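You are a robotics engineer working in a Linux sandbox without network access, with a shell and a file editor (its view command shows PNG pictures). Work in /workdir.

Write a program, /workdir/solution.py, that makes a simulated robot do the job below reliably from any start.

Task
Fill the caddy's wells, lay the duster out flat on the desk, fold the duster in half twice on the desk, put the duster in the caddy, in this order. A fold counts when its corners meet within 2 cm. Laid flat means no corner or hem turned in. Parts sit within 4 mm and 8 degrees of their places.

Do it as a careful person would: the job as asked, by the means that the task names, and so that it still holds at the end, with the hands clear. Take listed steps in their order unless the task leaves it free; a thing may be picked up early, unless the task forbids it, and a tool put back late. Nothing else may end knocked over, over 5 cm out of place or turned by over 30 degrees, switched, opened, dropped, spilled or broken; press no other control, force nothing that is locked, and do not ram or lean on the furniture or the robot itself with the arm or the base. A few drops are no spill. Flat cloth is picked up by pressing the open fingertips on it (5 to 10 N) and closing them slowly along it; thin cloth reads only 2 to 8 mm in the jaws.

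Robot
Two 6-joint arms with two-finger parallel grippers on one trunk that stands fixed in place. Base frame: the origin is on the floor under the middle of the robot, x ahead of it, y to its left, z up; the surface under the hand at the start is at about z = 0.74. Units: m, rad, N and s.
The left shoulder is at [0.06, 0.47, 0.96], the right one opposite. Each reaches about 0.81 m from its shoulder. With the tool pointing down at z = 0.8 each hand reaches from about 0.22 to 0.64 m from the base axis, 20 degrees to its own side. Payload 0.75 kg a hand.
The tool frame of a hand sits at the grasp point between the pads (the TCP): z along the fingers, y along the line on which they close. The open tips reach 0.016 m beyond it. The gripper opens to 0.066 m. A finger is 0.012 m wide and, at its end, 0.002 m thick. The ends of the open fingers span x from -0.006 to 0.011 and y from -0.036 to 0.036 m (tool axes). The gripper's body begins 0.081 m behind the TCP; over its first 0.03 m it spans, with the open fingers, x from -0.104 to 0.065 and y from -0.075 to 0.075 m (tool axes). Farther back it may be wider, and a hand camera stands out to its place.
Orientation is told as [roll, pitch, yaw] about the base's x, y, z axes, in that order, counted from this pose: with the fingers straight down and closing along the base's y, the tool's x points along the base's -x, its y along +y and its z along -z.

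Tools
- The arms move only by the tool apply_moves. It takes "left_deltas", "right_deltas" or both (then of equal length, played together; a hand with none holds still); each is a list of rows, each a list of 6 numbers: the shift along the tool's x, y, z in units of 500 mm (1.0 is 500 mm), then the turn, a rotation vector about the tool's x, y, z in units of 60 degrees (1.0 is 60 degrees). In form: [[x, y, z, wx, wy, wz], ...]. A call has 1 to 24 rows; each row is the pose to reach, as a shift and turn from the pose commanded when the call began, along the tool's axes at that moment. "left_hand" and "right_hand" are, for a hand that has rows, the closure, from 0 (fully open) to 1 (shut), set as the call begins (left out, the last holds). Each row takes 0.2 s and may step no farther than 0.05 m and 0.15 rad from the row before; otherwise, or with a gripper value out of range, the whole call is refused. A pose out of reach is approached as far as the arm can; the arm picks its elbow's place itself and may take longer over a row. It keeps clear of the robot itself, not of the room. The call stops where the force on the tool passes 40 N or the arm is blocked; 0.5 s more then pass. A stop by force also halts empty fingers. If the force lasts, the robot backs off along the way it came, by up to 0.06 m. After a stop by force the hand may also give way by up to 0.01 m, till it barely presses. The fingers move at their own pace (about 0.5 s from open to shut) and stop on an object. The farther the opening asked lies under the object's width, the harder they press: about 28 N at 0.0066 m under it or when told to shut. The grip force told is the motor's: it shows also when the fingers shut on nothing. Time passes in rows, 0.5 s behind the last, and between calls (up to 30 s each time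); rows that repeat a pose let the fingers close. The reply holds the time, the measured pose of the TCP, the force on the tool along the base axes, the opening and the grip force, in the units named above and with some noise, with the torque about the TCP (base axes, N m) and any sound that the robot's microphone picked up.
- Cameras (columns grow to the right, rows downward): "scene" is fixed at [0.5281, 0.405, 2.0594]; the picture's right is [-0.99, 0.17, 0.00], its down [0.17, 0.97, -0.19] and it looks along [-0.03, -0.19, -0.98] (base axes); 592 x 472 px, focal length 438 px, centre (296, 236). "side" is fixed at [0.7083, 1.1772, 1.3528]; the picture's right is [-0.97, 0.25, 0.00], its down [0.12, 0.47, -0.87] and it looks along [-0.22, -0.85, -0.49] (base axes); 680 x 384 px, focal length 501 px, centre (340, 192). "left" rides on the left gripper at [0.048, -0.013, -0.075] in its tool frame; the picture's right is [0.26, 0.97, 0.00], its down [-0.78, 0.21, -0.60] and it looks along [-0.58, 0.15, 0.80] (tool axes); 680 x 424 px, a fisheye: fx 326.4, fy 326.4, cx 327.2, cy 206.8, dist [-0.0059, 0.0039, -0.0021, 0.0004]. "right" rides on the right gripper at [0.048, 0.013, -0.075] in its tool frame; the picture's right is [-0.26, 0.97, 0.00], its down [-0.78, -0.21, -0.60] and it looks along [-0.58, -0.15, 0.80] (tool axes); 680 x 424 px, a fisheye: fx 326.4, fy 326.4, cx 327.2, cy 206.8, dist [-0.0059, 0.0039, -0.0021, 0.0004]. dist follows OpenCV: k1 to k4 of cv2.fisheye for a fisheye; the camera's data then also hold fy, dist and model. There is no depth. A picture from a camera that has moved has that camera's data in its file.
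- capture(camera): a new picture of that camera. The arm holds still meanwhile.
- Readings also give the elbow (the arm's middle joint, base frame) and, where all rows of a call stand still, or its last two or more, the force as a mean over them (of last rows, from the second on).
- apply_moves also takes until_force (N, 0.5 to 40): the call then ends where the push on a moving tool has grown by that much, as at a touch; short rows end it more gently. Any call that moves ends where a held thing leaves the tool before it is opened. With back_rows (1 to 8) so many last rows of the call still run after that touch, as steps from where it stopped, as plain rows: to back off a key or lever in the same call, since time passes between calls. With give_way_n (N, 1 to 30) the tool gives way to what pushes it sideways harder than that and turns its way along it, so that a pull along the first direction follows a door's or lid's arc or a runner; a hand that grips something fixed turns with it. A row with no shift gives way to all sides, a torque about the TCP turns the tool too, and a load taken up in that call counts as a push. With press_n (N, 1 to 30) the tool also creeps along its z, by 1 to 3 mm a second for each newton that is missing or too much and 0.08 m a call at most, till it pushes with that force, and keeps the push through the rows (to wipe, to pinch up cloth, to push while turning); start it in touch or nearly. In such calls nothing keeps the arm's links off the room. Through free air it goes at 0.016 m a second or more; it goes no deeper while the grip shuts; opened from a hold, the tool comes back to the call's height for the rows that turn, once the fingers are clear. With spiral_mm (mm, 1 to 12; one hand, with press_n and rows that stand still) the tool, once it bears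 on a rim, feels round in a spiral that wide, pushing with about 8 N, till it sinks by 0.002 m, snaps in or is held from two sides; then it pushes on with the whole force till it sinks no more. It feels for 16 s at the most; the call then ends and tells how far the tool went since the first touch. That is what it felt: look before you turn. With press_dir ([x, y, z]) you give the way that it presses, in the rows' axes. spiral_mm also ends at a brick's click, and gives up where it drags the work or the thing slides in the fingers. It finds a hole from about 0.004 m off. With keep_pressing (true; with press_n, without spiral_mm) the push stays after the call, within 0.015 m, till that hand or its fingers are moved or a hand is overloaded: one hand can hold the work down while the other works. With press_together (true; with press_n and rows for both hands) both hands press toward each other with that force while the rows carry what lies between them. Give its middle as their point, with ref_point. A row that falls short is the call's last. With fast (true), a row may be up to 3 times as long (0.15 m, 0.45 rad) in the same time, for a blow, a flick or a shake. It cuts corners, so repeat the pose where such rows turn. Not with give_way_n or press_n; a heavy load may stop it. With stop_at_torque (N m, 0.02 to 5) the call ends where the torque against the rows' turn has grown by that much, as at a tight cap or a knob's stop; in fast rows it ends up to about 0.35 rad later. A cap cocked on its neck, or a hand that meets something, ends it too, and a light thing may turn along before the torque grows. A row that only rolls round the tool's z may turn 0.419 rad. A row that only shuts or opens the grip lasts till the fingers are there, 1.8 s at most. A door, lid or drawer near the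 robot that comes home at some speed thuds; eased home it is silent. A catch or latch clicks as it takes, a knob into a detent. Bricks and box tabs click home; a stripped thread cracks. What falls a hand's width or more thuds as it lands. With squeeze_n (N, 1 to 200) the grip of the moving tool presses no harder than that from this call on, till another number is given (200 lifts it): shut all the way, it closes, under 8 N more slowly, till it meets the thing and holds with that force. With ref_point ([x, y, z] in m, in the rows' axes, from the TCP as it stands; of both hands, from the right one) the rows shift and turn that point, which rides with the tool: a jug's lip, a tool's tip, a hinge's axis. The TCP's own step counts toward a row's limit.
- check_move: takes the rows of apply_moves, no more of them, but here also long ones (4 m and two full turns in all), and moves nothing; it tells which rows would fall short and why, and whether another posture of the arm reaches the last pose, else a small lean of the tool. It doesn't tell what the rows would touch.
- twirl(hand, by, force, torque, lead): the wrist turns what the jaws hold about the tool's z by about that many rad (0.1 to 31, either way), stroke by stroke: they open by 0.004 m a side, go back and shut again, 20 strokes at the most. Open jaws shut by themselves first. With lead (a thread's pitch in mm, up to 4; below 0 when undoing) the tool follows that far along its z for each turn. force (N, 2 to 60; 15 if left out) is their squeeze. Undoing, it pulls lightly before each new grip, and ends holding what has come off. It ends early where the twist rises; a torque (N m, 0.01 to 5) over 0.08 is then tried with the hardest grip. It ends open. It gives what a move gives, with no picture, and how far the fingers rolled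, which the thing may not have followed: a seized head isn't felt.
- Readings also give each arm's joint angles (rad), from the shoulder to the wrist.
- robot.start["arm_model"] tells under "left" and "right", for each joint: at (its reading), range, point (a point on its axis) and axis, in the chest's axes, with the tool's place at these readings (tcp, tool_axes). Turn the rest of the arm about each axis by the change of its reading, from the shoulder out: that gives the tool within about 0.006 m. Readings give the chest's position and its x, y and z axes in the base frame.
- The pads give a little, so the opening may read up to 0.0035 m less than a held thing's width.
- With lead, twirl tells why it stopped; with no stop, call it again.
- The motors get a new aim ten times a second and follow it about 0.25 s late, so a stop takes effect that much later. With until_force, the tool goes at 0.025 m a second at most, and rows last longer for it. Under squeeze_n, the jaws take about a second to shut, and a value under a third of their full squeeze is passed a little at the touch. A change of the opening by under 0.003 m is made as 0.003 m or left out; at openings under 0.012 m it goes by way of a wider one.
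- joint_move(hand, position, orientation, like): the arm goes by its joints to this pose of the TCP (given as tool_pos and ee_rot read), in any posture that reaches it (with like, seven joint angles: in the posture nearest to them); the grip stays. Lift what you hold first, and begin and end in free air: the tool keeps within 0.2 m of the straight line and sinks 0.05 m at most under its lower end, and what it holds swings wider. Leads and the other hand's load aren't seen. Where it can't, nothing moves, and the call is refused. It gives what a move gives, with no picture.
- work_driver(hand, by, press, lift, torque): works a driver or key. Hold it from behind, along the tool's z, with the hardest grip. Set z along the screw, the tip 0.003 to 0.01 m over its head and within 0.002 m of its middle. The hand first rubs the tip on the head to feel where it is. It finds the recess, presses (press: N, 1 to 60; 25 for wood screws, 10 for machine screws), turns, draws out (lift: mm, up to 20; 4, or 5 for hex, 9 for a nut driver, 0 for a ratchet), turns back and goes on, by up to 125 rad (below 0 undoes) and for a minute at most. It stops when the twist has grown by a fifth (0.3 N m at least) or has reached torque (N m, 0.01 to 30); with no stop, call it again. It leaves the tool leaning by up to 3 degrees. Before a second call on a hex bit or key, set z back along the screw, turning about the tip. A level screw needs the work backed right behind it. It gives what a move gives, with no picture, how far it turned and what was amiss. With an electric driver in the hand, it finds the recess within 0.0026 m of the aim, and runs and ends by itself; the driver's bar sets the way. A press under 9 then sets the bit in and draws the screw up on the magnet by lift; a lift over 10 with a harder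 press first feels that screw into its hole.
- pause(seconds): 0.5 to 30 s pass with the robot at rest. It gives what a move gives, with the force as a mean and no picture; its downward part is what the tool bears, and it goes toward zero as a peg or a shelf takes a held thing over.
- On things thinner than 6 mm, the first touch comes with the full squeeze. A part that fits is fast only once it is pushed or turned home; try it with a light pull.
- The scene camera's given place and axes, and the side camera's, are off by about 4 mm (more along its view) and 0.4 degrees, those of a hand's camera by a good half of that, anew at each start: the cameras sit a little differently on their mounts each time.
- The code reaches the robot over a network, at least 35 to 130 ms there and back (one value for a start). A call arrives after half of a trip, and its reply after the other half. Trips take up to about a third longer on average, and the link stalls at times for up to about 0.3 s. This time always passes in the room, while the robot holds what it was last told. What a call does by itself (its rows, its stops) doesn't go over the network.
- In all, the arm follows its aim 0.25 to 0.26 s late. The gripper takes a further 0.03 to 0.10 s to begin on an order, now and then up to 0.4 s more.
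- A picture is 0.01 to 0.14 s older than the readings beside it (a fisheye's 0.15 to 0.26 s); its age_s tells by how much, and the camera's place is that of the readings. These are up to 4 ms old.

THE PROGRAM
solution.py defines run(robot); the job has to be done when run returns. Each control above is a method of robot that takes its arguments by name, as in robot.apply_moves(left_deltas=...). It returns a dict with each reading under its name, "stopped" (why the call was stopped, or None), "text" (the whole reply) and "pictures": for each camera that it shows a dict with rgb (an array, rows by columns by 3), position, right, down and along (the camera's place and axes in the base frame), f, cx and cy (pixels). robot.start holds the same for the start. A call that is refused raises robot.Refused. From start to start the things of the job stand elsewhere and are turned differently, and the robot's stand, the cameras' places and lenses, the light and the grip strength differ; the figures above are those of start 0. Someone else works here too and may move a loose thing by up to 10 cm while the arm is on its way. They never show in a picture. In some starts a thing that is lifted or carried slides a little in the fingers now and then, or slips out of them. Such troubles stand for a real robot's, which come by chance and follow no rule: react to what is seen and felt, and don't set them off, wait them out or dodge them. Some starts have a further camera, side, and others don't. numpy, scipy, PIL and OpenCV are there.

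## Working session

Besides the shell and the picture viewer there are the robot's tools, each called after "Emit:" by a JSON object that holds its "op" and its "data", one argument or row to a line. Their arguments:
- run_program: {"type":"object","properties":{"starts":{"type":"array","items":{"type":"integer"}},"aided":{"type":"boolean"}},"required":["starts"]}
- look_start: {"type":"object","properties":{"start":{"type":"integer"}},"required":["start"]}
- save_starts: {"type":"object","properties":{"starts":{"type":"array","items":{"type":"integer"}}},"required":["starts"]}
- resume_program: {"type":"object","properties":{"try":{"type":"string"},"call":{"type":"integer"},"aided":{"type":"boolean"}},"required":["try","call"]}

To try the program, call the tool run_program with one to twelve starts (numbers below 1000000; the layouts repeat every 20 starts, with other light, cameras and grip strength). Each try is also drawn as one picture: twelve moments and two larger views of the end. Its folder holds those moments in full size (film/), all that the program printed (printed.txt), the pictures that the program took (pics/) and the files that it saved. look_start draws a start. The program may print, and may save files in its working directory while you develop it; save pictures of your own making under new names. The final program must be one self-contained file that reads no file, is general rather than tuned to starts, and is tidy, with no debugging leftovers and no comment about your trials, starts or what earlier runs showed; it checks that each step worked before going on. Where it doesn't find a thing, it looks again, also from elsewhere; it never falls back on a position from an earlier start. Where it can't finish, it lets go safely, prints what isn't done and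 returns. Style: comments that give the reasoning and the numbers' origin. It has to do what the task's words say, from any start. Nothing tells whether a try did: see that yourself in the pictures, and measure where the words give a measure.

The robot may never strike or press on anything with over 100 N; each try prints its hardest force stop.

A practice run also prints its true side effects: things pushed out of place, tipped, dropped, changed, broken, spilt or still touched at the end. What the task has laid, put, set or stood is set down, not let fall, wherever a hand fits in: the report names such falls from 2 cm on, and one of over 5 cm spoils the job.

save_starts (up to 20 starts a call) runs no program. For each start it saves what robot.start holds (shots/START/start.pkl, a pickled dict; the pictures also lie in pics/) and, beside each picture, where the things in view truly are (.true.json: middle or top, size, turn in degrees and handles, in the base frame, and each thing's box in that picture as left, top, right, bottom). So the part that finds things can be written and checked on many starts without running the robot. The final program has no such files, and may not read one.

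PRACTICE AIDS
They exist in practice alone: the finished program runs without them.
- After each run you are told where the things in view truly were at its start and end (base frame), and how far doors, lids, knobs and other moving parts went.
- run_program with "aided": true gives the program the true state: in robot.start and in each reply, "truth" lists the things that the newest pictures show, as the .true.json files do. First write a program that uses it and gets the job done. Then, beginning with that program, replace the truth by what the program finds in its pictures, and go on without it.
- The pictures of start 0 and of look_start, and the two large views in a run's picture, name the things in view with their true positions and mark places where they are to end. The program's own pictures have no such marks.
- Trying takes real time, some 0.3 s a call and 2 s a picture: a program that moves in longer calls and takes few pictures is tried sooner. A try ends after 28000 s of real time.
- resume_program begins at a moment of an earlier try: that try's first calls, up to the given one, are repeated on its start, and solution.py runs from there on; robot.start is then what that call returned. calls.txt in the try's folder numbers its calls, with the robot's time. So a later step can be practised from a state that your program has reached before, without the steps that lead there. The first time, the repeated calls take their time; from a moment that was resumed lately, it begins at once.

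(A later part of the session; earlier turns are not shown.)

```bash
cd /workdir && cat src/30_camera.py src/35_solids.py src/40_survey.py src/45_outline.py
```

```text
# ---------------------------------------------------------------------------------------------
# Pictures
# ---------------------------------------------------------------------------------------------
def sample(image, pixels, border=0.0, nearest=False):
    """The image's values at an array of (column, row)."""
    pixels = np.asarray(pixels, np.float32)
    grid = pixels if pixels.ndim == 3 else pixels.reshape(1, -1, 2)
    values = cv2.remap(image, grid, None, cv2.INTER_NEAREST if nearest else cv2.INTER_LINEAR,
                       borderValue=(border,) * 3)
    return values.reshape(pixels.shape[:-1] + image.shape[2:])


def disc(radius):
    return cv2.getStructuringElement(cv2.MORPH_ELLIPSE, (2 * radius + 1, 2 * radius + 1))


def blobs(mask, least=1):
    """The connected parts of a mask, the largest first."""
    count, labels, stats, _ = cv2.connectedComponentsWithStats(mask.astype(np.uint8))
    order = sorted(range(1, count), key=lambda k: -stats[k, cv2.CC_STAT_AREA])
    return [labels == k for k in order if stats[k, cv2.CC_STAT_AREA] >= least]


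class Shot:
    """A picture with its camera. Colours are told relative to the white desk, which takes out
    the camera's cast and exposure."""

    def __init__(self, data, arm=None):
        self.arm = arm
        self.joints = arm.joints if arm else None
        u, _, vt = np.linalg.svd(np.array([data["right"], data["down"], data["along"]]).T)
        self.given = pose(data["position"], u @ vt)
        self.pose = self.given              # the Survey puts the true pose here
        self.focus = np.array([data["f"], data.get("fy", data["f"])])
        self.centre = np.array([data["cx"], data["cy"]]) - 0.5
        self.bend = data["dist"] if data.get("model") == "fisheye" else None
        rgb = cv2.GaussianBlur(np.asarray(data["rgb"], np.float32), (0, 0), 0.8) + 3
        self.colour = rgb / self.desk_colour(rgb)
        red, green, blue = cv2.split(self.colour)
        self.light = green
        self.white = np.minimum(np.minimum(red, green), blue)
        self.teal_depth = green - red
        self.teal = (green - red) / (green + red)
        self.yellow = (green - blue) / (green + blue)
        self.teal_light = np.where(cv2.erode(self.teal, disc(1)) > 0.12, green, np.nan).astype(np.float32)
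        # The robot is near black and without hue, as is the border of a fisheye's picture.
        most = np.maximum(np.maximum(red, green), blue)
        black = ((most < 0.42) & (most - self.white < 0.02 + 0.16 * most)).astype(np.uint8)
        black = cv2.morphologyEx(black, cv2.MORPH_OPEN, disc(3 if arm else 2))
        self.hidden = self.robot = cv2.dilate(black, disc(3 if arm else 2))

    def hide(self, things):
        """Take no edges from where these things are in the picture."""
        self.hidden = self.robot.copy()
        for thing in things:
            if thing.pose is not None:
                for points, _, inward in thing.outlines(thing.pose, self.pose[:3, 3]):
                    if ((points - self.pose[:3, 3]) @ self.pose[:3, 2]).min() > 0:
                        cv2.fillPoly(self.hidden, [np.int32(self.project(points - 0.002 * inward))], 1)

    def desk_colour(self, rgb):
        """Of all that lies where the desk is, the desk has the brightest weakest channel."""
        rows, columns = np.mgrid[0:rgb.shape[0]:4, 0:rgb.shape[1]:4]
        places = self.on_plane(np.dstack([columns, rows]), DESK_Z)
        there = (np.abs(places[..., 0] - 0.55) < 0.35) & (np.abs(places[..., 1] - 0.05) < 0.6)
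        colours = rgb[::4, ::4][there] if there.sum() > 300 else rgb.reshape(-1, 3)
        weakest = colours.min(axis=1)
        return np.median(colours[weakest > 0.78 * np.percentile(weakest, 96)], axis=0)

    def lens(self, angle):
        square = angle * angle
        k = self.bend
        return 1 + square * (k[0] + square * (k[1] + square * (k[2] + square * k[3])))

    def project(self, points, camera=None):
        camera = self.pose if camera is None else camera
        seen = (points - camera[:3, 3]) @ camera[:3, :3]
        if self.bend is None:
            scale = 1 / np.maximum(seen[..., 2], 1e-3)
        else:
            radius = norm(seen[..., :2]) + 1e-12
            angle = np.arctan2(radius, seen[..., 2])
            scale = angle * self.lens(np.minimum(angle, 1.6)) / radius
        return seen[..., :2] * scale[..., None] * self.focus + self.centre

    def rays(self, pixels):
        flat = (np.asarray(pixels, float) - self.centre) / self.focus
        radius = norm(flat)[..., None] + 1e-12
        if self.bend is None:
            angle = np.arctan(radius)
        else:
            angle = radius / self.lens(radius / self.lens(radius))
        return np.concatenate([flat / radius * np.sin(angle), np.cos(angle)], -1) @ self.pose[:3, :3].T

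    def on_plane(self, pixels, z):
        rays = self.rays(pixels)
        length = (z - self.pose[2, 3]) / np.minimum(rays[..., 2], -1e-3)
        return self.pose[:3, 3] + rays * length[..., None]

    def crossings(self, image, edge, reach, least, camera=None):
        """Look across each point of an edge for the image's steepest rise along its normal.
        Where the image is NaN, nothing counts.

        Gives which points found one, the pixels where, and the normals in the picture.
        """
        points, tangents, normals = edge
        pixels = self.project(points, camera)
        across = unit(self.project(points + 1e-4 * tangents, camera) - pixels)[:, ::-1] * [1, -1]
        across *= np.sign(((self.project(points + 1e-4 * normals, camera) - pixels)
                           * across).sum(1))[:, None]
        steps = np.arange(-reach - 1.5, reach + 1.51, 0.5)
        comb = pixels[:, None] + across[:, None] * steps[None, :, None]
        profile, hidden = sample(image, comb), sample(self.hidden, comb, 1, nearest=True)
        rise = np.where(hidden[:, 4:] | hidden[:, :-4], 0, np.nan_to_num(profile[:, 4:] - profile[:, :-4]))
        best = np.clip(rise.argmax(1), 1, rise.shape[1] - 2)
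        before, peak, after = (rise[np.arange(len(best)), best + k] for k in (-1, 0, 1))
        found = (peak > least) & (before > 0) & (after > 0) & (peak >= np.maximum(before, after))
        offset = steps[best + 2] + 0.25 * (before - after) / np.minimum(before - 2 * peak + after, -1e-9)
        return found, pixels + across * offset[:, None], across

    def shows(self, points, camera=None):
        return sample(self.hidden, self.project(points, camera), 1, nearest=True) == 0


class Plan:
    """A grid on a level plane, for seeing a picture from above. Rows run along x, columns along y."""

    def __init__(self, low, high, cell):
        self.low, self.cell = np.asarray(low, float), cell
        self.xy = np.dstack(np.meshgrid(np.arange(low[0], high[0], cell),
                                        np.arange(low[1], high[1], cell), indexing="ij"))

    def view(self, shot, image, z, border=0.0):
        points = np.dstack([self.xy, np.full(self.xy.shape[:2], z)])
        return sample(image, shot.project(points), border)

    def place(self, column_row):
        return self.low + np.asarray(column_row, float)[..., ::-1] * self.cell

    def pixel(self, xy):
        return ((np.asarray(xy)[..., :2] - self.low) / self.cell)[..., ::-1]


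# An edge is three arrays: points, tangents, and normals toward the side where the image is higher.
def straight_edge(a, b, normal, step, trim=0.0):
    a, b = np.asarray(a, float), np.asarray(b, float)
    count = max(3, int(norm(b - a) / step))
    parts = trim + (1 - 2 * trim) * (np.arange(count)[:, None] + 0.5) / count
    return a + parts * (b - a), np.tile(unit(b - a), (count, 1)), np.tile(normal, (count, 1))


def joined(edges):
    return tuple(np.vstack(part) for part in zip(*edges))


def carried(matrix, edge):
    return carry(matrix, edge[0]), edge[1] @ matrix[:3, :3].T, edge[2] @ matrix[:3, :3].T


def rectangle(centre, size):
    return np.asarray(centre) + np.array([[-1, -1], [1, -1], [1, 1], [-1, 1]]) * size / 2


def rim(centre, size, z, step):
    """The rim of a round (size: one diameter) or square hole, with normals pointing outward."""
    if len(size) == 1:
        angles = np.linspace(0, 2 * np.pi, int(np.pi * size[0] / step), endpoint=False)
        out = np.c_[np.cos(angles), np.sin(angles), 0 * angles]
        return np.r_[centre, z] + out * size[0] / 2, np.cross(UP, out), out
    corners = np.c_[rectangle(centre, size), np.full(4, z)]
    return joined(straight_edge(a, b, np.cross(unit(b - a), UP), step, 0.08)
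                  for a, b in zip(corners, np.roll(corners, -1, 0)))


def box_outline(size, eye, step, least_slant):
    """The outline of a box that stands on z = 0, seen from eye, with normals pointing inward.
    Edges of a face that is seen at less than a slant are left out: it mirrors the desk."""
    half, edges = np.asarray(size) / 2, []
    middle = UP * half[2]
    for k, si, sj in itertools.product(range(3), (-1, 1), (-1, 1)):
        i, j = (k + 1) % 3, (k + 2) % 3
        out = si * np.eye(3)[i] + sj * np.eye(3)[j]
        mid, along = middle + out * half, np.eye(3)[k] * half[k]
        slants = (unit((eye - mid) * np.abs(out)) * out)[[i, j]]
        if slants.min() <= 0 and slants.max() > least_slant:
            edges.append(straight_edge(mid - along, mid + along, -out, step, 0.04))
    return joined(edges)


# ---------------------------------------------------------------------------------------------
# Solids, for keeping the hands off what they aren't to touch
# ---------------------------------------------------------------------------------------------
def lattice(low, high, step):
    """Points that fill a box, no farther apart than step."""
    marks = [np.linspace(a, b, int(np.ceil((b - a) / step)) + 1) for a, b in zip(low, high)]
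    return np.array(list(itertools.product(*marks)))


# In the tool's frame: the fingers' rail, the block beside it, the camera, and the wrist's motors.
# The outer measures are the task's; their division was read from pictures of the hand.
HAND_BODY = np.vstack([lattice((-0.033, -0.078, -0.111), (0.033, 0.078, -0.081), 0.018),
                       lattice((-0.108, -0.026, -0.111), (-0.05, 0.026, -0.081), 0.018),
                       lattice((0.035, -0.032, -0.1), (0.066, 0.032, -0.068), 0.016),
                       lattice((-0.035, -0.035, -0.23), (0.035, 0.035, -0.13), 0.035)])
# A finger is a wedge, 12 by 2 mm at its end and about 40 by 42 mm at the rail.
FINGER = np.array([(x, y, TIP_LENGTH - back) for back in np.arange(0, 0.097, 0.008)
                   for x in (-0.006 - 0.1 * back, 0.006 + 0.2 * back) for y in (0, 0.002 + 0.42 * back)])


def hand_points(opening):
    finger = FINGER + [0, opening / 2, 0]
    return np.vstack([HAND_BODY, finger, finger * [1, -1, 1]])


class Solid:
    """A box or a cylinder. Its pose is that of its foot's middle."""

    def __init__(self, where, size, is_round=False):
        self.pose, self.size, self.is_round = where, np.asarray(size, float), is_round

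    def distance(self, points):
        out = np.abs(carry(inverse(self.pose), points) - UP * self.size[2] / 2)
        if self.is_round:
            out = np.stack([norm(out[..., :2]), 0 * out[..., 0], out[..., 2]], -1)
        out = out - self.size / 2
        return norm(np.maximum(out, 0)) + np.minimum(out.max(-1), 0)


def clearance(points, poses, solids):
    """The least distance to any of the solids that points get when carried through these poses."""
    swept = np.vstack([carry(where, points) for where in poses])
    return min([solid.distance(swept).min() for solid in solids], default=1.0)


# The slab that the arms are bolted to, with 5 mm to spare.
STAND = Solid(pose([-0.105, 0, 0.78]), (0.6, 1.4, 0.14))
DESK = Solid(pose([0.6, 0, 0]), (2, 3, DESK_Z))


# ---------------------------------------------------------------------------------------------
# The survey: where the desk and the caddy are, and how the joints and the cameras are off.
# The caddy's measures were taken from close pictures; its y axis points to the row of wells.
# ---------------------------------------------------------------------------------------------
DESK_SIZE = np.array([0.70, 1.20])
CADDY_SIZE = np.array([0.25, 0.276, 0.04])
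TRAY_MIDDLE, TRAY_SIZE = np.array([0.0, -0.034]), np.array([0.243, 0.202])
CADDY_FLOOR, RIM_Z = 0.005, DESK_Z + CADDY_SIZE[2]
WELLS = {"polish bottle": ((-0.0953, 0.104), (0.0403,)), "pot brush": ((-0.0268, 0.104), (0.0523,)),
         "pumice block": ((0.0407, 0.104), (0.029, 0.049)),
         "dry sponge": ((0.1002, 0.104), (0.033, 0.058))}
STAND_FRONT, STAND_TOP = 0.19, 0.92         # the slab that the arms are bolted to
CADDY_RIMS = joined([rim(middle, size, CADDY_SIZE[2], 0.004) for middle, size in WELLS.values()]
                    + [rim(TRAY_MIDDLE, TRAY_SIZE, CADDY_SIZE[2], 0.008)])
DESK_CORNERS = np.c_[rectangle((0, 0), DESK_SIZE), np.zeros(4)]
DESK_RIM = joined(straight_edge(DESK_CORNERS[a], DESK_CORNERS[b], normal, 0.02, 0.03)
                  for a, b, normal in ((0, 3, (1, 0, 0)), (3, 2, (0, -1, 0))))


def desk_margin(desk, points):
    """How far inside the desk's edges points lie."""
    return (DESK_SIZE / 2 - np.abs(points - desk[:2])).min(-1)


class Survey:
    """A Kalman filter over edges seen in all cameras.

    The readings are off by a few degrees, but nearly all of that is a fixed offset in each joint.
    What is left (play in the gears: about 0.8 mm and 0.25 degrees) is fitted anew for each picture.
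    """
    PARTS = {"left": slice(0, 12), "right": slice(12, 24), "scene": slice(24, 30),
             "caddy": slice(30, 33), "desk": slice(33, 36), "play": slice(36, 42)}

    def __init__(self, body):
        self.body = body
        hand = [0.04, 0.04, 0.04, 0.06, 0.06, 0.06, 0.0025, 0.0025, 0.004] + [0.004] * 3
        spread = np.r_[hand, hand, 0.004, 0.004, 0.008, [0.007] * 3,
                       0.02, 0.02, 0.1, 0.02, 0.02, 0.01, np.ones(6)]
        self.state, self.doubt = np.zeros(42), np.diag(spread ** 2)
        self.mounts = {arm: inverse(arm.read) @ Shot(body.robot.start["pictures"][arm.name]).given
                       for arm in body.arms}
        for arm in body.arms:
            # The task says that the fingertips lie only some millimetres from where they are read.
            joints = arm.solve(pose([0.42, 0.2 * arm.side, 0.85], tool_axes(0)))
            slope = np.zeros((3, 42))
            for k, step in enumerate(np.eye(6) * 1e-4):
                moved = arm.forward(joints + step) - arm.forward(joints)
                slope[:, self.PARTS[arm.name].start + k] = moved[:3, 3] / 1e-4
            self.doubt = np.linalg.inv(np.linalg.inv(self.doubt) + slope.T @ slope / 0.005 ** 2)

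    @property
    def caddy(self):
        return self.state[self.PARTS["caddy"]].copy()

    @property
    def desk(self):
        return self.state[self.PARTS["desk"]].copy()

    def reset(self, part, value, spread):
        where = self.PARTS[part]
        self.state[where] = value
        self.doubt[where, :] = self.doubt[:, where] = 0
        self.doubt[where, where] = np.diag(np.square(spread))

    def loosen(self, by):
        """The caddy may have been shifted by about so much."""
        where = self.PARTS["caddy"]
        self.doubt[where, where] += np.diag(np.square([by, by, 5 * by]))

    def camera(self, shot, state):
        if shot.arm is None:
            return shot.given @ nudge(state[self.PARTS["scene"]])
        mine = state[self.PARTS[shot.arm.name]]
        return (shot.arm.correction(shot.joints, mine[:6]) @ shot.given @ nudge(mine[6:])
                @ nudge(state[self.PARTS["play"]]))

    def hand(self, shot):
        """The tool's true pose when a hand's picture was taken."""
        return shot.pose @ inverse(self.mount(shot.arm))

    def mount(self, arm):
        """The true pose of a hand's camera in the tool's frame."""
        return self.mounts[arm] @ nudge(self.state[self.PARTS[arm.name]][6:])

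    def shoot(self, arm=None):
        name = arm.name if arm else "scene"
        shot = Shot(self.body.robot.capture(camera=name)["pictures"][name], arm)
        self.reset("play", 0, [0.0008] * 3 + [0.004] * 3)
        shot.pose = self.camera(shot, self.state)
        return shot

    def sightings(self, shot, state, reach, with_caddy):
        """Edge points found in a picture: (part, points in its frame, pixels, normals), and the
        share of the caddy's edges in view that was found."""
        camera, found, tally = self.camera(shot, state), [], np.zeros(2)
        caddy, desk = on_desk(state[self.PARTS["caddy"]]), on_desk(state[self.PARTS["desk"]])
        searches = [("desk", desk, DESK_RIM, shot.white, 0.1, reach)]
        if with_caddy:
            outline = box_outline(CADDY_SIZE, carry(inverse(caddy), camera[:3, 3]), 0.007,
                                  0.3 if shot.arm else 0)
            # A ratio of colours finds the outline from afar; a difference isn't biased by blur.
            image, least = (shot.teal, 0.035) if reach > 3 else (shot.teal_depth, 0.02)
            searches.append(("caddy", caddy, outline, image, least, reach))
            # The rims lie about 10 mm from other edges; a wider search would mistake them.
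            apart = 0.01 * shot.focus[0] / (camera[2, 3] - RIM_Z)
            if reach <= max(apart, 6):
                searches.append(("caddy", caddy, CADDY_RIMS, shot.teal_light, 0.03, min(reach, apart)))
        for part, frame, edge, image, least, span in searches:
            world = carried(frame, edge)
            good, pixels, across = shot.crossings(image, world, span, least, camera)
            if part == "desk":              # the stand can hide the desk's edge and pass for it
                rise = (STAND_TOP - DESK_Z) / max(camera[2, 3] - DESK_Z, STAND_TOP - DESK_Z)
                good &= world[0][:, 0] + rise * (camera[0, 3] - world[0][:, 0]) > STAND_FRONT + 0.02
                good &= sample(shot.white, pixels + 3 * across) > 0.6
            else:
                good &= sample(shot.teal, pixels + 3 * across) > 0.12 if edge is outline else True
                tally += [good.sum(), shot.shows(world[0], camera).sum()] if edge is outline or shot.arm else 0
            found.append((part, edge[0][good], pixels[good], across[good]))
        return found, tally[0] / max(tally[1], 12)

    def misfit(self, shot, state, found):
        camera = self.camera(shot, state)
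        return np.concatenate([
            ((shot.project(carry(on_desk(state[self.PARTS[part]]), points), camera) - pixels)
             * across).sum(1) for part, points, pixels, across in found])

    def fit(self, shot, reach, with_caddy=True):
        """Fit the state to a picture, looking for edges up to reach pixels away.

        Tells whether it fitted; if not, the state is left as it was.
        """
        names = [shot.arm.name, "play"] if shot.arm else ["scene"]
        free = np.r_[tuple(self.PARTS[name] for name in names + ["caddy", "desk"])]
        known, state = np.linalg.inv(self.doubt), self.state.copy()
        spans = [span for span in (45, 30, 20, 12, 6, 4, 3, 2) if span <= reach]
        for span in spans[:1] + spans:
            found, share = self.sightings(shot, state, span, with_caddy)
            misfit = self.misfit(shot, state, found)
            if len(misfit) < 12:
                return False
            slope = np.zeros((len(misfit), len(state)))
            for k in free:
                moved = state.copy()
                moved[k] += 1e-5
                slope[:, k] = (self.misfit(shot, moved, found) - misfit) / 1e-5
            step = np.zeros(len(state))
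            for _ in range(4):
                # Strays count little. Neighbours share their errors, so each counts as 1.5 px off.
                weight = 1 / (1 + ((misfit + slope @ step) / (span / 4)) ** 2) / 1.5 ** 2
                total = known + slope.T @ (slope * weight[:, None])
                step = -np.linalg.solve(total, slope.T @ (weight * misfit) + known @ (state - self.state))
            state += step
        change = state - self.state
        shot.share = share
        if (with_caddy and share < (0.42 if shot.arm else 0.55)) or change @ known @ change > 60:
            return False
        self.state, self.doubt = state, np.linalg.inv(total)
        shot.pose = self.camera(shot, state)
        for arm in self.body.arms:
            arm.offsets = state[self.PARTS[arm.name]][:6].copy()
        return True

    def find_desk(self, shot):
        """The desk's edge nearest to the robot and its two ends, as steps in brightness."""
        plan = Plan((0.08, -0.9), (0.9, 1.1), 0.004)
        white = np.minimum(plan.view(shot, shot.white, DESK_Z, np.nan), 0.8)
        x, y = plan.xy[:, 0, 0], plan.xy[0, :, 1]
        rise = np.nan_to_num(white[2:] - white[:-2])[:, np.abs(y - 0.1) < 0.4].mean(1)
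        front = x[1 + rise[x[1:-1] < 0.45].argmax()]
        rise = np.nan_to_num(white[:, 2:] - white[:, :-2])[np.abs(x - front - 0.3) < 0.27].mean(0)
        length = int(round(DESK_SIZE[1] / plan.cell))
        right = y[1 + (rise[:-length] - rise[length:]).argmax()]
        self.reset("desk", [front + DESK_SIZE[0] / 2, right + DESK_SIZE[1] / 2, 0], [0.03, 0.03, 0.01])

    def find_caddy(self, shot):
        """The large teal patch; of its four sides, the wells' one has the dark spots."""
        plan = Plan((0.1, -0.85), (1.05, 0.8), 0.003)
        teal = plan.view(shot, shot.teal, DESK_Z + CADDY_SIZE[2] / 2) > 0.14
        teal = cv2.morphologyEx(teal.astype(np.uint8), cv2.MORPH_OPEN, disc(2))
        patches = blobs(teal, 0.5 * CADDY_SIZE[0] * CADDY_SIZE[1] / plan.cell ** 2)
        if not patches:
            return False
        corners = cv2.boxPoints(cv2.minAreaRect(plan.xy[patches[0]].astype(np.float32)))
        spots = np.array([[*middle, CADDY_SIZE[2]] for middle, _ in WELLS.values()])
        light = cv2.GaussianBlur(shot.light, (0, 0), 1.5)
        places = [np.r_[corners.mean(0), heading(corners[1] - corners[0]) + k * np.pi / 2]
                  for k in range(4)]
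        best = min(places, key=lambda place: sample(
            light, shot.project(carry(on_desk(place), spots))).sum())
        self.reset("caddy", best, [0.02, 0.02, 0.1])
        return self.fit(shot, 12)


# ---------------------------------------------------------------------------------------------
# The duster's outline
# ---------------------------------------------------------------------------------------------
DUSTER_SIDE = 0.313                         # measured on the cloth lying flat
LAYER = 0.0045                              # how much each layer adds to a pile of it


def left_of(direction):
    return np.array([-direction[1], direction[0]])


def cloth_map(shot, plan, z):
    """Seen from above: 1 on cloth, -1 beside it, 0 where the picture doesn't tell.

    From above, nothing else has patches as yellow as 0.45, though the cloth's ridges may be as
    pale as 0.33; a pixel that is half desk has about 0.24. A hand's flat view pales it to 0.26.
    """
    if shot.arm:
        cloth = np.clip((shot.yellow - 0.19) / 0.07, -1, 1)
    else:
        core = cv2.dilate((shot.yellow > 0.45).astype(np.uint8), disc(4))
        cloth = np.clip((shot.yellow * core - 0.24) / 0.1, -1, 1)
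    return plan.view(shot, np.where(shot.hidden, 0, cloth).astype(np.float32), z)


class Tip:
    """A place where the outline juts out, as it does at a corner of the cloth."""

    def __init__(self, outline, index):
        self.index, self.xy = index, outline.points[index]
        near, far = (outline.points[(index + np.array([k, -k])) % len(outline.points)] - self.xy
                     for k in (12, 26))     # the outline has a point every 2 mm
        self.inward = unit(unit(near).sum(0))
        self.angle, wide = (np.arccos(unit(arms[0]) @ unit(arms[1])) for arms in (near, far))
        around = outline.inside & (norm(outline.plan.xy - self.xy) < 0.05)
        shade = outline.light[around]
        # A free corner is square, near its tip and farther in, and no pleat shades it.
        self.flaw = (abs(self.angle - np.pi / 2) + abs(wide - np.pi / 2)
                     + (3 * shade.std() / shade.mean() if len(shade) > 20 else 1))


class Outline:
    """The duster as the scene camera shows it."""

    def __init__(self, shot, z=DESK_Z + LAYER):
        self.shot, self.z = shot, z
        self.plan = Plan((0.1, -0.75), (1.0, 0.95), 0.002)
        mask = (cloth_map(shot, self.plan, z) > 0).astype(np.uint8)
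        mask = cv2.morphologyEx(mask, cv2.MORPH_CLOSE, disc(3))     # over gleams on its ridges
        patches = blobs(mask, 0.005 / self.plan.cell ** 2)
        self.found = bool(patches)
        if not patches:
            return
        mask = patches[0].astype(np.uint8)
        border = max(cv2.findContours(mask, cv2.RETR_EXTERNAL, cv2.CHAIN_APPROX_NONE)[0], key=len)
        self.inside = cv2.erode(mask, disc(3)) > 0
        self.light = self.plan.view(shot, shot.light, z)
        self.middle, self.area = self.plan.xy[mask > 0].mean(0), mask.sum() * self.plan.cell ** 2
        points = self.plan.place(border[:, 0])
        points = sum(np.roll(points, k, 0) for k in (-1, 0, 1)) / 3
        if cv2.contourArea(points.astype(np.float32), True) < 0:
            points = points[::-1]           # anticlockwise: the cloth lies to the left
        points = np.vstack([points, points[:1]])
        way = np.r_[0, np.cumsum(norm(np.diff(points, axis=0)))]
        self.points = np.c_[tuple(np.interp(np.arange(0, way[-1], 0.002), way, c) for c in points.T)]
        back, ahead = (unit(np.roll(self.points, k, 0) - self.points) for k in (10, -10))
        bend = np.pi - np.arctan2(ahead[:, 0] * back[:, 1] - ahead[:, 1] * back[:, 0],
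                                  (ahead * back).sum(1)) % (2 * np.pi)
        most = np.max([np.roll(bend, k) for k in range(-10, 11)], axis=0)
        peaks = np.flatnonzero((bend == most) & (bend > 0.8))
        self.tips = [Tip(self, k) for k in peaks[np.diff(peaks, prepend=-99) > 10]]

    def bulge(self, a, b):
        """How far the outline from one tip on to another swerves outward and inward."""
        count = (b.index - a.index) % len(self.points)
        across = (np.roll(self.points, -a.index, 0)[:count + 1] - a.xy) @ left_of(unit(b.xy - a.xy))
        return -across.min(), across.max()

    def quadrangle(self):
        """The corners (anticlockwise) of four lines fitted to the outline, and for each how far
        the cloth falls short of it."""
        corners = cv2.boxPoints(cv2.minAreaRect(self.points.astype(np.float32)))
        corners = corners[np.argsort([heading(corner - self.middle) for corner in corners])]
        for _ in range(2):
            lines = []
            for a, b in zip(corners, np.roll(corners, -1, 0)):
                along = (self.points - a) @ (b - a) / norm(b - a) ** 2
                across = (self.points - a) @ left_of(unit(b - a))
                side = self.points[(np.abs(along - 0.5) < 0.4) & (np.abs(across) < 0.035)]
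                if len(side) < 15:
                    return None, None
                fit = cv2.fitLine(side.astype(np.float32), cv2.DIST_HUBER, 0.002, 0.01, 0.01).ravel()
                lines.append(np.r_[left_of(fit), left_of(fit) @ fit[2:]])
            corners = np.array([np.linalg.lstsq(pair[:, :2], pair[:, 2], rcond=None)[0]
                                for pair in np.stack([np.roll(lines, 1, 0), lines], 1)])
        return corners, norm(self.points[:, None] - corners).min(0)

    def shift_seen(self, shot, desk, place, guess=(0, 0), reach=0.02):
        """How far from here a hand's picture shows the piece of outline around a place, or None
        if it shows nothing like it within reach of the guess."""
        cells, spare = 35, int(reach / 0.001)
        here, there = (Plan(middle - half * 0.001, middle + (half + 0.5) * 0.001, 0.001)
                       for middle, half in ((place, cells), (place + guess, cells + spare)))
        pattern = cloth_map(self.shot, here, self.z) * disc(cells)
        seen = cloth_map(shot, there, self.z) * (desk_margin(desk, there.xy) > 0)   # wood is yellow too
        told = cv2.matchTemplate(np.abs(seen), np.abs(pattern), cv2.TM_CCORR)
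        match = cv2.matchTemplate(seen, pattern, cv2.TM_CCORR) / np.maximum(told, 0.25 * pattern.size)
        shifts = there.xy[cells:-cells, cells:-cells] - place
        # Along a straight hem all shifts fit alike; the one nearest to the guess is taken.
        best = np.unravel_index((match - 0.024 * (norm(shifts - guess) / reach) ** 2).argmax(), match.shape)
        return shifts[best] if match[best] > 0.72 else None
```

```bash
cd /workdir && cat src/47_things.py src/50_worker.py src/60_caddy.py
```

```text
# ---------------------------------------------------------------------------------------------
# The four things that go into the wells
# ---------------------------------------------------------------------------------------------
def turned(*profile):
    """Points on a body of revolution with this profile of (radius, height)."""
    return np.array([[*(radius * toward(angle)), z] for radius, z in profile
                     for angle in np.linspace(0, 2 * np.pi, 48, endpoint=False)])


def block(size):
    return lattice(np.multiply(size, (-0.5, -0.5, 0)), np.multiply(size, (0.5, 0.5, 1)), 1.0)


def silhouette(points, eye, count=60):
    """The outline of a convex body seen from eye, as an edge with normals pointing inward."""
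    middle = points.mean(0)
    axes = np.linalg.svd((middle - eye)[None])[2]
    seen = (points - eye) @ axes.T
    flat = (seen[:, 1:] / np.abs(seen[:, :1])).astype(np.float32)
    hull = cv2.convexHull(flat, returnPoints=False)[:, 0]
    hull = np.r_[hull, hull[0]]
    way = np.r_[0, np.cumsum(norm(np.diff(flat[hull], axis=0)))]
    marks = (np.arange(count) + 0.5) / count * way[-1]
    on = np.c_[tuple(np.interp(marks, way, column) for column in points[hull].T)]
    return on, unit(np.diff(points[hull], axis=0))[np.searchsorted(way, marks) - 1], unit(middle - on)


def likeness(shot, colour):
    """An image that is about 1 on this colour and about 0 on the desk, the caddy and the others.

    Measured as (teal, yellow): blue (0.17, -0.22), tan (-0.11, 0.2), the sponge's pink
    (-0.21, -0.07) and green (0.24, 0.15), the caddy (0.24, 0), the duster (-0.08, 0.45).
    """
    teal, yellow = shot.teal, shot.yellow
    if colour == "blue":
        image = np.minimum(-yellow, 2 * teal) / 0.2
    elif colour == "tan":
        image = np.minimum(yellow / 0.2, 1.5 - teal / 0.1)
    elif colour == "sponge":
        image = np.maximum(np.minimum(-teal, 0.1 - yellow) / 0.2, np.minimum(teal, yellow) / 0.12)
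        image = cv2.morphologyEx(image, cv2.MORPH_CLOSE, disc(3))   # the seam between the colours
    elif colour == "grey":                  # without hue, and 15 to 50 % darker than the desk
        image = np.clip((1.05 - shot.light) / 0.4, 0, 1.5) * np.clip(1.2 - np.hypot(teal, yellow) / 0.15, 0, 1)
    else:
        image = shot.white * 1.5            # white: told from the desk only by its shadow
    return np.clip(image, 0, 1.5).astype(np.float32)


class Thing(Solid):
    """Parts are (colour, points of a convex body), the one that is easiest to find first."""

    def __init__(self, name, size, hold, parts=None, colour=None):
        super().__init__(None, size, parts is not None)
        self.name, self.hold = name, hold   # hold: how high above its foot it is gripped
        self.parts = parts or [(colour, block(size))]
        self.points = np.vstack([points for _, points in self.parts])
        self.squash = np.ones(3)
        self.in_well = self.at_rest = False
        self.held = self.held_width = None  # its pose in the tool's frame, and the opening on it

    def outlines(self, where, eye):
        return [silhouette(carry(where, points * self.squash), eye) for _, points in self.parts]

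    def open_outlines(self, where, shot):
        """Its parts' outlines, without what runs over another part or is down in the well."""
        edges = self.outlines(where, shot.pose[:3, 3])
        rings = [shot.project(points).astype(np.float32) for points, _, _ in edges]
        for k, (colour, _) in enumerate(self.parts):
            shows = edges[k][0][:, 2] > (RIM_Z + 0.002 if self.in_well else 0)
            if len(edges) == 2 and colour != "blue":
                shows &= [cv2.pointPolygonTest(rings[1 - k], pixel.tolist(), True) < -1
                          for pixel in rings[k]]
            edges[k] = tuple(part[shows] for part in edges[k])
        return edges

    def filling(self, where):
        return carry(where, lattice(self.size * (-0.5, -0.5, 0), self.size * (0.5, 0.5, 1), 0.015)
                     if not self.is_round else self.points[::4])

    def rests(self):
        """The ways in which it can stand or lie on a level top, standing first."""
        tips = [np.eye(3), about_y(np.pi / 2)] + [turn([np.pi / 2, 0, 0])] * (not self.is_round)
        for k, tip in enumerate(tips):
            yaws = np.arange(0, 2 * np.pi if self.is_round else np.pi, np.pi / 16)
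            for yaw in yaws[:1] if self.is_round and k == 0 else yaws:
                axes = about_z(yaw) @ tip
                yield pose(-UP * (self.points @ axes[2]).min(), axes), k == 0

    def spots(self, shot, desk):
        """Where the scene camera sees patches of its colour on the desk, the likeliest first."""
        colour, points = self.parts[0]
        z = DESK_Z + points[:, 2].mean()
        plan = Plan(desk[:2] - DESK_SIZE / 2 - 0.03, desk[:2] + DESK_SIZE / 2 + 0.03, 0.003)
        if colour == "grey":
            # Shadows are grey, too, but they lie beside something dark or coloured. In the caddy
            # it shows as a gap in the teal.
            plain = (np.hypot(shot.teal, shot.yellow) < 0.04).astype(np.uint8)
            dark = cv2.morphologyEx(shot.white, cv2.MORPH_BLACKHAT, disc(11)) / 0.2
            image = np.maximum(np.minimum(dark, 1) * cv2.erode(plain, disc(3)), cv2.morphologyEx(
                cv2.morphologyEx(plain, cv2.MORPH_OPEN, disc(3)), cv2.MORPH_TOPHAT, disc(14))
                * (cv2.blur(shot.teal, (31, 31)) > 0.13))
        else:
            image = likeness(shot, colour)
        counts = (shot.hidden == 0) & (cv2.dilate(shot.yellow, disc(6)) < 0.38)
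        if colour in ("grey", "tan"):       # as are the steel table and the floor
            rows, columns = np.indices(image.shape)
            behind = shot.on_plane(np.dstack([columns, rows]), DESK_Z)[..., :2]
            counts &= (np.abs(behind - desk[:2]) < DESK_SIZE / 2 - 0.008).all(-1)
        image = cv2.GaussianBlur(plan.view(shot, (image * counts).astype(np.float32), z), (0, 0), 3)
        found = []
        while image.max() > 0.15 and len(found) < 4:
            near = norm(plan.xy - plan.xy[np.unravel_index(image.argmax(), image.shape)]) < 0.04
            found.append(np.r_[plan.xy[near & (image > 0.6 * image.max())].mean(0), z])
            image[near] = 0
        return found

    def search(self, shot, point, floor, reach=0.03):
        """Try all rests on a top at height floor, at all shifts about the sight line to a point."""
        tries = []
        images = [np.minimum(likeness(shot, colour), 1) for colour, _ in self.parts]
        shifts = lattice((-reach, -reach, 0), (reach, reach, 0), 0.003)
        for rest, stands in self.rests():
            key = carry(rest, self.parts[0][1].mean(0))
            where = shifted(rest, np.r_[point[:2] - key[:2], floor])
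            score = np.zeros(len(shifts))
            for image, (points, _, inward) in zip(images, self.open_outlines(where, shot)):
                if not len(points):
                    continue
                places = points[::2] + shifts[:, None]
                inside, outside = (shot.project(places + side * inward[::2]) for side in (0.003, -0.003))
                rise = np.clip(sample(image, inside) - sample(image, outside), -0.2, 0.4)
                score += np.where(sample(shot.hidden, outside, 1, nearest=True), 0.05, rise).sum(1)
            tries.append((score.max(), shifted(where, shifts[score.argmax()]), stands))
        tries.sort(key=lambda entry: -entry[0])
        tries = [entry for entry in tries if entry[2]][:6] + [entry for entry in tries if not entry[2]][:6]
        fits = [(*self.fit_resting(shot, where, 6), stands) for _, where, stands in tries]
        return max(fits, key=lambda fit: fit[1] + 0.05 * fit[2])[:2]

    def fit_resting(self, shot, where, reach):
        middle = pose(carry(where, UP * self.size[2] / 2))
        return self.fit(shot, where, middle, (0.01, 0.01, 0.001, 0.002, 0.002, 0.3), reach)

    def fit(self, shot, where, pivot, spread, reach, least=0.07):
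        """Fit a pose to the picture, shifting and turning it by about spread in the pivot's axes.

        Gives the pose and the share of the outline in view that the picture bears out.
        """
        images = [likeness(shot, colour) for colour, _ in self.parts]
        change, stiff = np.zeros(6), np.diag(1 / np.square(spread))
        spans = [span for span in (30, 20, 12, 6, 4, 3) if span <= reach]
        for span in spans[:1] + spans + spans[-1:]:
            moved = pivot @ nudge(change) @ inverse(pivot) @ where
            found, shares = [], []
            for image, edge in zip(images, self.open_outlines(moved, shot)):
                if not len(edge[0]):
                    continue
                good, pixels, across = shot.crossings(image, edge, span, least)
                found.append((edge[0][good], pixels[good], across[good]))
                shares.append(good.sum() / max(shot.shows(edge[0]).sum(), 20))
            points, pixels, across = joined(found)
            if len(points) < 8:
                return where, 0.0
            local = carry(inverse(pivot @ nudge(change)), points)
            misfits = [((shot.project(carry(pivot @ nudge(change + step), local)) - pixels) * across).sum(1)
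                       for step in np.vstack([np.zeros(6), 1e-5 * np.eye(6)])]
            misfit, slope = misfits[0], (np.array(misfits[1:]) - misfits[0]).T / 1e-5
            step = np.zeros(6)
            for _ in range(4):              # weighted as in Survey.fit
                weight = 1 / (1 + ((misfit + slope @ step) / (span / 3)) ** 2) / 1.5 ** 2
                step = -np.linalg.solve(stiff + slope.T @ (slope * weight[:, None]),
                                        slope.T @ (weight * misfit) + stiff @ change)
            change = change + step
        return pivot @ nudge(change) @ inverse(pivot) @ where, 0.7 * shares[0] + 0.3 * shares[-1]


def the_things():
    """Their measures were taken from close pictures. The short ones come first, so that the
    hand doesn't have to work beside the tall ones."""
    return [Thing("pumice block", (0.0254, 0.0454, 0.07), 0.058, colour="grey"),
            Thing("pot brush", (0.05, 0.05, 0.073), 0.059,
                  [("tan", turned((0.0255, 0), (0.0252, 0.032), (0.014, 0.043))),
                   ("tan", turned((0.012, 0.042), (0.0163, 0.052), (0.0163, 0.066), (0.009, 0.0735)))]),
            Thing("dry sponge", (0.03, 0.055, 0.085), 0.066, colour="sponge"),
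            Thing("polish bottle", (0.038, 0.038, 0.114), 0.072,
                  [("blue", turned((0.012, 0.097), (0.012, 0.114))),
                   ("white", turned((0.018, 0), (0.019, 0.002), (0.019, 0.084), (0.017, 0.09), (0.011, 0.097)))])]


# ---------------------------------------------------------------------------------------------
# Getting about and looking
# ---------------------------------------------------------------------------------------------
CLEAR_Z = 0.93                              # empty fingers pass over the tallest thing (0.86) here


class Worker:
    def __init__(self, robot):
        self.body = Body(robot)
        self.survey = Survey(self.body)
        self.left, self.right = self.body.arms
        self.things = the_things()
        self.cloth = None                   # the duster's outline, as last seen

    def well(self, thing):
        """The pose that a thing has in its well."""
        return on_desk(self.survey.caddy) @ pose([*WELLS[thing.name][0], CADDY_FLOOR])

    def others(self, but=None):
        """The things whose places are known; those in wells go with the caddy."""
        for thing in self.things:
            if thing.in_well and thing is not but:
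                thing.pose = self.well(thing)
        return [thing for thing in self.things if thing is not but and thing.pose is not None]

    def obstacles(self, but=None):
        return self.others(but) + [STAND, Solid(on_desk(self.survey.caddy), CADDY_SIZE)]

    def rise(self, arm, z=CLEAR_Z):
        target = arm.over(arm.pose, z)
        if arm.pose[2, 3] < z - 0.015 and target is not None:
            self.body.go({arm: target}, step=0.04)

    def travel(self, arm, target):
        """Take an empty hand to a pose, over everything on the desk."""
        over = arm.over(target, CLEAR_Z)
        self.rise(arm)
        self.body.swing(arm, target if over is None else over)
        self.body.go({arm: target}, rest=1)

    def park(self, *arms):
        """Fold the arms over the stand, where they hide nothing from the scene camera."""
        for arm in arms:
            home = pose([0.13, 0.23 * arm.side, 1.08], tool_axes(-2.2 * arm.side))
            if gap(arm.pose, home)[0] > 0.05:
                self.rise(arm, 1.0)
                self.body.swing(arm, home)

    def gaze(self, arm, eye, target, yaw):
        """The tool pose that has its camera at eye and shows target just above the fingers."""
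        axes = tool_axes(yaw)
        free_view = axes @ unit(np.array([-0.3, 0.08 * arm.side, 0.95]))
        sight = unit(np.asarray(target) - eye)
        axes = turn(unit(np.cross(free_view, sight)) * np.arccos(free_view @ sight)) @ axes
        return pose(eye - axes @ self.survey.mounts[arm][:3, 3], axes)

    def look(self, arm, target, back, height, yaw, reach=12, with_caddy=False):
        """Take a picture of a point with a hand's camera, from so far back toward the shoulder
        (more, if the arm needs it) and so high over it. Yaw counts from the arm's own heading."""
        out = heading(np.asarray(target) - arm.shoulder)
        for more in np.arange(0, 0.7, 0.02):
            eye = target + np.r_[-(back + more) * toward(out), height]
            view = self.gaze(arm, eye, target, out + yaw)
            if arm.reaches(view):
                break
        self.travel(arm, view)
        shot = self.survey.shoot(arm)
        shot.hide(self.others())
        shot.fitted = self.survey.fit(shot, reach, with_caddy)
        return shot

    def see_caddy(self, arm, doubt):
        """Take a hand's picture and fit the caddy to it, which may be off by about doubt."""
        shot = self.survey.shoot(arm)
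        shot.hide(self.others())
        self.survey.loosen(doubt)
        shot.fitted = any(self.survey.fit(shot, reach) for reach in (12, 30))
        return shot

    def overview(self):
        """With the arms out of the way, see where the caddy and the duster are now."""
        self.park(self.left, self.right)
        shot = self.survey.shoot()
        shot.hide([thing for thing in self.others() if thing.in_well])
        self.survey.loosen(0.003)
        if not self.survey.fit(shot, 6):
            self.find_caddy()
        shot.hide([])
        self.cloth = Outline(shot)
        return shot

    def find_caddy(self):
        """Find the caddy anew, with nothing taken for granted about its place."""
        self.park(self.left, self.right)
        for _ in range(3):
            if self.survey.find_caddy(self.survey.shoot()):
                return
        raise Trouble("the caddy isn't to be seen")

    def calibrate(self):
        """Show the caddy and the desk's edges to each hand from postures that differ in all joints."""
        self.park(self.left, self.right)
        self.survey.find_desk(self.survey.shoot())
        self.find_caddy()
        views = {self.right: ((0.12, 0.36, 0.0), (0.05, 0.3, 1.0), (0.28, 0.27, -0.2), (0.05, 0.3, -1.0)),
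                 self.left: ((0.25, 0.38, 0.0), (0.3, 0.27, -0.5), (0.2, 0.3, 0.7))}
        for arm, looks in views.items():
            fitted = 0
            for back, height, yaw in looks:
                middle = np.r_[self.survey.caddy[:2], DESK_Z + CADDY_SIZE[2]]
                fitted += self.look(arm, middle, back, height, yaw, 20 if fitted else 45, True).fitted
            if fitted < 2:
                raise Trouble(f"the {arm.name} hand's camera doesn't make out the caddy")
            if arm is self.left:            # its own part of the desk, too
                corner = carry(on_desk(self.survey.desk), DESK_CORNERS[3] + [0.15, -0.15, 0])
                self.look(arm, np.maximum(corner, [0.4, 0.45, 0]), 0.0, 0.36, 1.4, 20)
            self.park(arm)


# ---------------------------------------------------------------------------------------------
# Shifting the caddy. Its wells may lie beyond the arms' reach, and it may stand where the hands
# need room for the duster. It is slid by a wall of its tray, and put back in the end.
# ---------------------------------------------------------------------------------------------
FLAT_Y = 0.125                              # the duster is laid out about here, where both hands reach
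WALL_GRIPS = ([(x, -0.1363, 0.0) for x in (-0.07, 0, 0.07)]         # x, y and the wall's heading
              + [(x, y, np.pi / 2) for x in (-0.1233, 0.1233) for y in (-0.09, -0.04, 0.005)])
WALL_OPENING = 0.032
EASY_REACH = 0.6                            # from the shoulder, with the fingers straight down


def spots_of(places, points):
    """Where points of the caddy are when it stands at each of these (x, y, yaw)."""
    spots = np.exp(1j * places[:, 2:]) * (np.asarray(points) @ [1, 1j])
    return np.stack([spots.real, spots.imag], -1) + places[:, None, :2]


def room_at(places, points):
    """How far the nearest of these points is from the caddy at each of these places."""
    local = ((points @ [1, 1j]) - (places[:, :2] @ [1, 1j])[:, None]) * np.exp(-1j * places[:, 2:])
    out = np.abs(np.stack([local.real, local.imag], -1)) - CADDY_SIZE[:2] / 2
    return (norm(np.maximum(out, 0)) + np.minimum(out.max(-1), 0)).min(1)


class Porter(Worker):
    def caddy_goal(self, cost_of):
        """The best place that the caddy can be slid to without touching anything (or None).

        A cost of 1 is worth 0.1 m or 45 degrees of sliding, and so is sliding it at all.
        """
        now, desk = self.survey.caddy, self.survey.desk
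        moves = lattice((-20, -20, -18), (20, 20, 18), 1) * [0.02, 0.02, np.pi / 18]
        corners = spots_of(now + moves, rectangle((0, 0), CADDY_SIZE[:2])) - desk[:2]
        # It may jut out a little over the desk's right end; the wall behind it mustn't touch.
        fits = ((corners > -DESK_SIZE / 2 - [0, 0.07]) & (corners < DESK_SIZE / 2 - 0.01)).all((1, 2))
        fits &= corners[..., 0].min(1) + desk[0] > STAND_FRONT + 0.03
        fits &= self.holdable(now + moves, [self.right], EASY_REACH - 0.015)
        cost = cost_of(now + moves) + np.where(
            moves.any(1), np.where(fits, 1, np.inf) + norm(moves[:, :2]) / 0.1 + np.abs(moves[:, 2]) / 0.8, 0)
        order = np.argsort(cost)[:min(4000, np.isfinite(cost).sum())]
        points = [thing.filling(thing.pose)[:, :2] for thing in self.others() if not thing.in_well]
        points = np.vstack(points + [self.cloth.points[::10] if self.cloth.found else np.zeros((1, 2))])
        points = np.unique(np.round(points / 0.008), axis=0) * 0.008
        if not len(order):
            return None
        # It strays by up to 2 cm from its way, so nothing may come nearer than it is or than that.
        ways = [now + part * moves[order] for part in np.linspace(0, 1, 13)]
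        room = np.min([np.where(self.holdable(places, self.body.arms, EASY_REACH + 0.04 * (k < 5)),
                                room_at(places, points), -1) for k, places in enumerate(ways)], 0)
        room[~moves[order].any(1)] = 1
        cost = cost[order] + np.where(room < min(0.02, room_at(now[None], points)[0] - 0.002), np.inf,
                                      np.maximum(0.045 - room, 0) / 0.025)
        return now + moves[order[cost.argmin()]] if np.isfinite(cost.min()) else None

    @staticmethod
    def holdable(places, arms, reach):
        grips = spots_of(places, np.array(WALL_GRIPS)[:, :2])
        return np.min([norm(grips - arm.shoulder[:2]).min(1) for arm in arms], 0) < reach

    @staticmethod
    def in_the_way(places):
        """Whether the caddy would stand where the duster or the right hand has to go. At the far
        right corner the hand leans back, with its camera low; the filled wells stand higher."""
        right = FLAT_Y - DUSTER_SIDE / 2
        hem, back = lattice((0.28, right), (0.7, right + 0.2), 0.04), np.array([[0.56, right - 0.04]])
        wells = spots_of(places, [middle for middle, _ in WELLS.values()])
        return ((room_at(places, hem) < 0.05) | (room_at(places, back) < 0.08)
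                | (wells[..., 1].max(1) > right - 0.14) | (norm(wells - back).min(1) < 0.16))

    def wall_grip(self, places):
        """The arm and the grip (in the caddy's frame) that last longest along these places."""
        move, options = places[-1] - places[0], []
        twist = 0.7 * np.clip(move[2] / 0.3, -1, 1)
        things = [(thing.in_well, thing) for thing in self.others()]
        for arm, (x, y, along), flip, lean in itertools.product(
                self.body.arms, WALL_GRIPS, (0, np.pi), (0, 0.25, -0.25, 0.5, -0.5)):
            grip = pose([x, y, CADDY_SIZE[2] - 0.003], tool_axes(along + flip, lean))
            first = on_desk(places[0]) @ grip
            if not arm.reaches(shifted(first, UP * 0.05), first):
                continue
            count, last = 0, first
            for place in places:
                hands = [twisted(on_desk(place) @ grip, twist * part) for part in (0, 1)]
                back = on_desk(places[0]) @ inverse(on_desk(place))     # what rides along stays put
                points = hand_points(WALL_OPENING)
                if not arm.reaches(last, *hands) or clearance(points, hands, [STAND]) < 0.01 or any(
                        clearance(points, [back @ hand if rides else hand for hand in hands], [thing]) < 0.008
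                        for rides, thing in things):
                    break
                count, last = count + 1, hands[0]
            # The grip is little more than a pivot: it does best in line with the way, and pulling.
            lever = about_z(places[0][2])[:2, :2] @ [x, y]
            strain = abs(lever @ left_of(move)) * 30 - lever @ move[:2] * 10
            options.append((-count + abs(lean) + strain + 0.3 * (lean < 0), count, arm, grip))
        options = [option for option in options if option[1] > 1]
        return min(options, key=lambda option: option[0])[1:] if options else None

    def stroke(self, goal):
        """Slide the caddy toward a place as far as one grip allows."""
        now = self.survey.caddy
        move = goal - now
        places = np.linspace(now, goal, int(np.ceil(max(norm(move[:2]) / 0.03, abs(move[2]) / 0.17))) + 1)
        choice = self.wall_grip(places)
        if choice is None:
            raise Trouble("no hand can take hold of the caddy")
        count, arm, grip = choice
        self.body.grip({arm: WALL_OPENING})
        self.travel(arm, shifted(on_desk(now) @ grip, UP * 0.05))
        if not self.see_caddy(arm, 0.004).fitted or norm(self.survey.caddy - now) > 0.06:
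            return
        self.body.settle({arm: shifted(on_desk(self.survey.caddy) @ grip, UP * 0.025)}, 0.002)
        self.body.go({arm: on_desk(self.survey.caddy) @ grip}, step=0.015, rest=1)
        if arm.pose[2, 3] < RIM_Z + 0.006:  # else a finger has come down on the wall
            self.body.grip({arm: 0}, rows=2, squeeze_n=200)
            self.drag_caddy(arm, grip, list(places[1:count]) + [places[count - 1]] * 3)
        self.body.grip({arm: WALL_OPENING})
        self.rise(arm, RIM_Z + 0.06)

    def drag_caddy(self, arm, grip, places):
        """The pads are narrow, so the caddy turns only once the hand is twisted well ahead of it."""
        twist, along = 0.0, unit(np.cross(UP, grip[:3, 1]))
        for place in places:
            hand = twisted(on_desk(place) @ grip, twist)
            if not arm.reaches(arm.pose, hand) or arm.width < 0.001:
                return
            stopped = self.body.go({arm: hand}, step=0.015, rest=1)
            # Guess its place from where the hand is, and let the scene camera correct that.
            yaw = place[2] - 0.3 * (place[2] - self.survey.caddy[2])
            self.survey.reset("caddy", np.r_[(arm.pose[:3, 3] - about_z(yaw) @ grip[:3, 3])[:2], yaw],
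                              [0.01, 0.01, 0.1])
            shot = self.survey.shoot()
            shot.hide(self.others())
            if not self.survey.fit(shot, 12) or (stopped and "force" in stopped):
                return
            slid = carry(inverse(on_desk(self.survey.caddy)), arm.pose[:3, 3]) - grip[:3, 3]
            miss = wrap(place[2] - self.survey.caddy[2])
            if norm(slid) > 0.025 or abs(miss) > 0.35 or (np.all(place == places[-1]) and abs(miss) < 0.035):
                return
            place_along = along * (slid @ along)
            grip, twist = shifted(grip, 0.7 * place_along), np.clip(twist + 1.2 * miss, -0.9, 0.9)

    def slide_caddy(self, goal, within=0.012):
        """The goal's yaw tells the way round. Tells whether the caddy got there."""
        turned_so_far = self.survey.caddy[2]
        for strokes in range(8):
            turned_so_far += wrap(self.survey.caddy[2] - turned_so_far)
            move = np.r_[goal[:2] - self.survey.caddy[:2], goal[2] - turned_so_far]
            there = norm(move[:2]) < within and abs(move[2]) < 6 * within
            if there or strokes == 7:
                return there
            self.stroke(self.survey.caddy + move)
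            self.overview()


def twisted(where, angle):
    return pose(where[:3, 3], about_z(angle) @ where[:3, :3])
```

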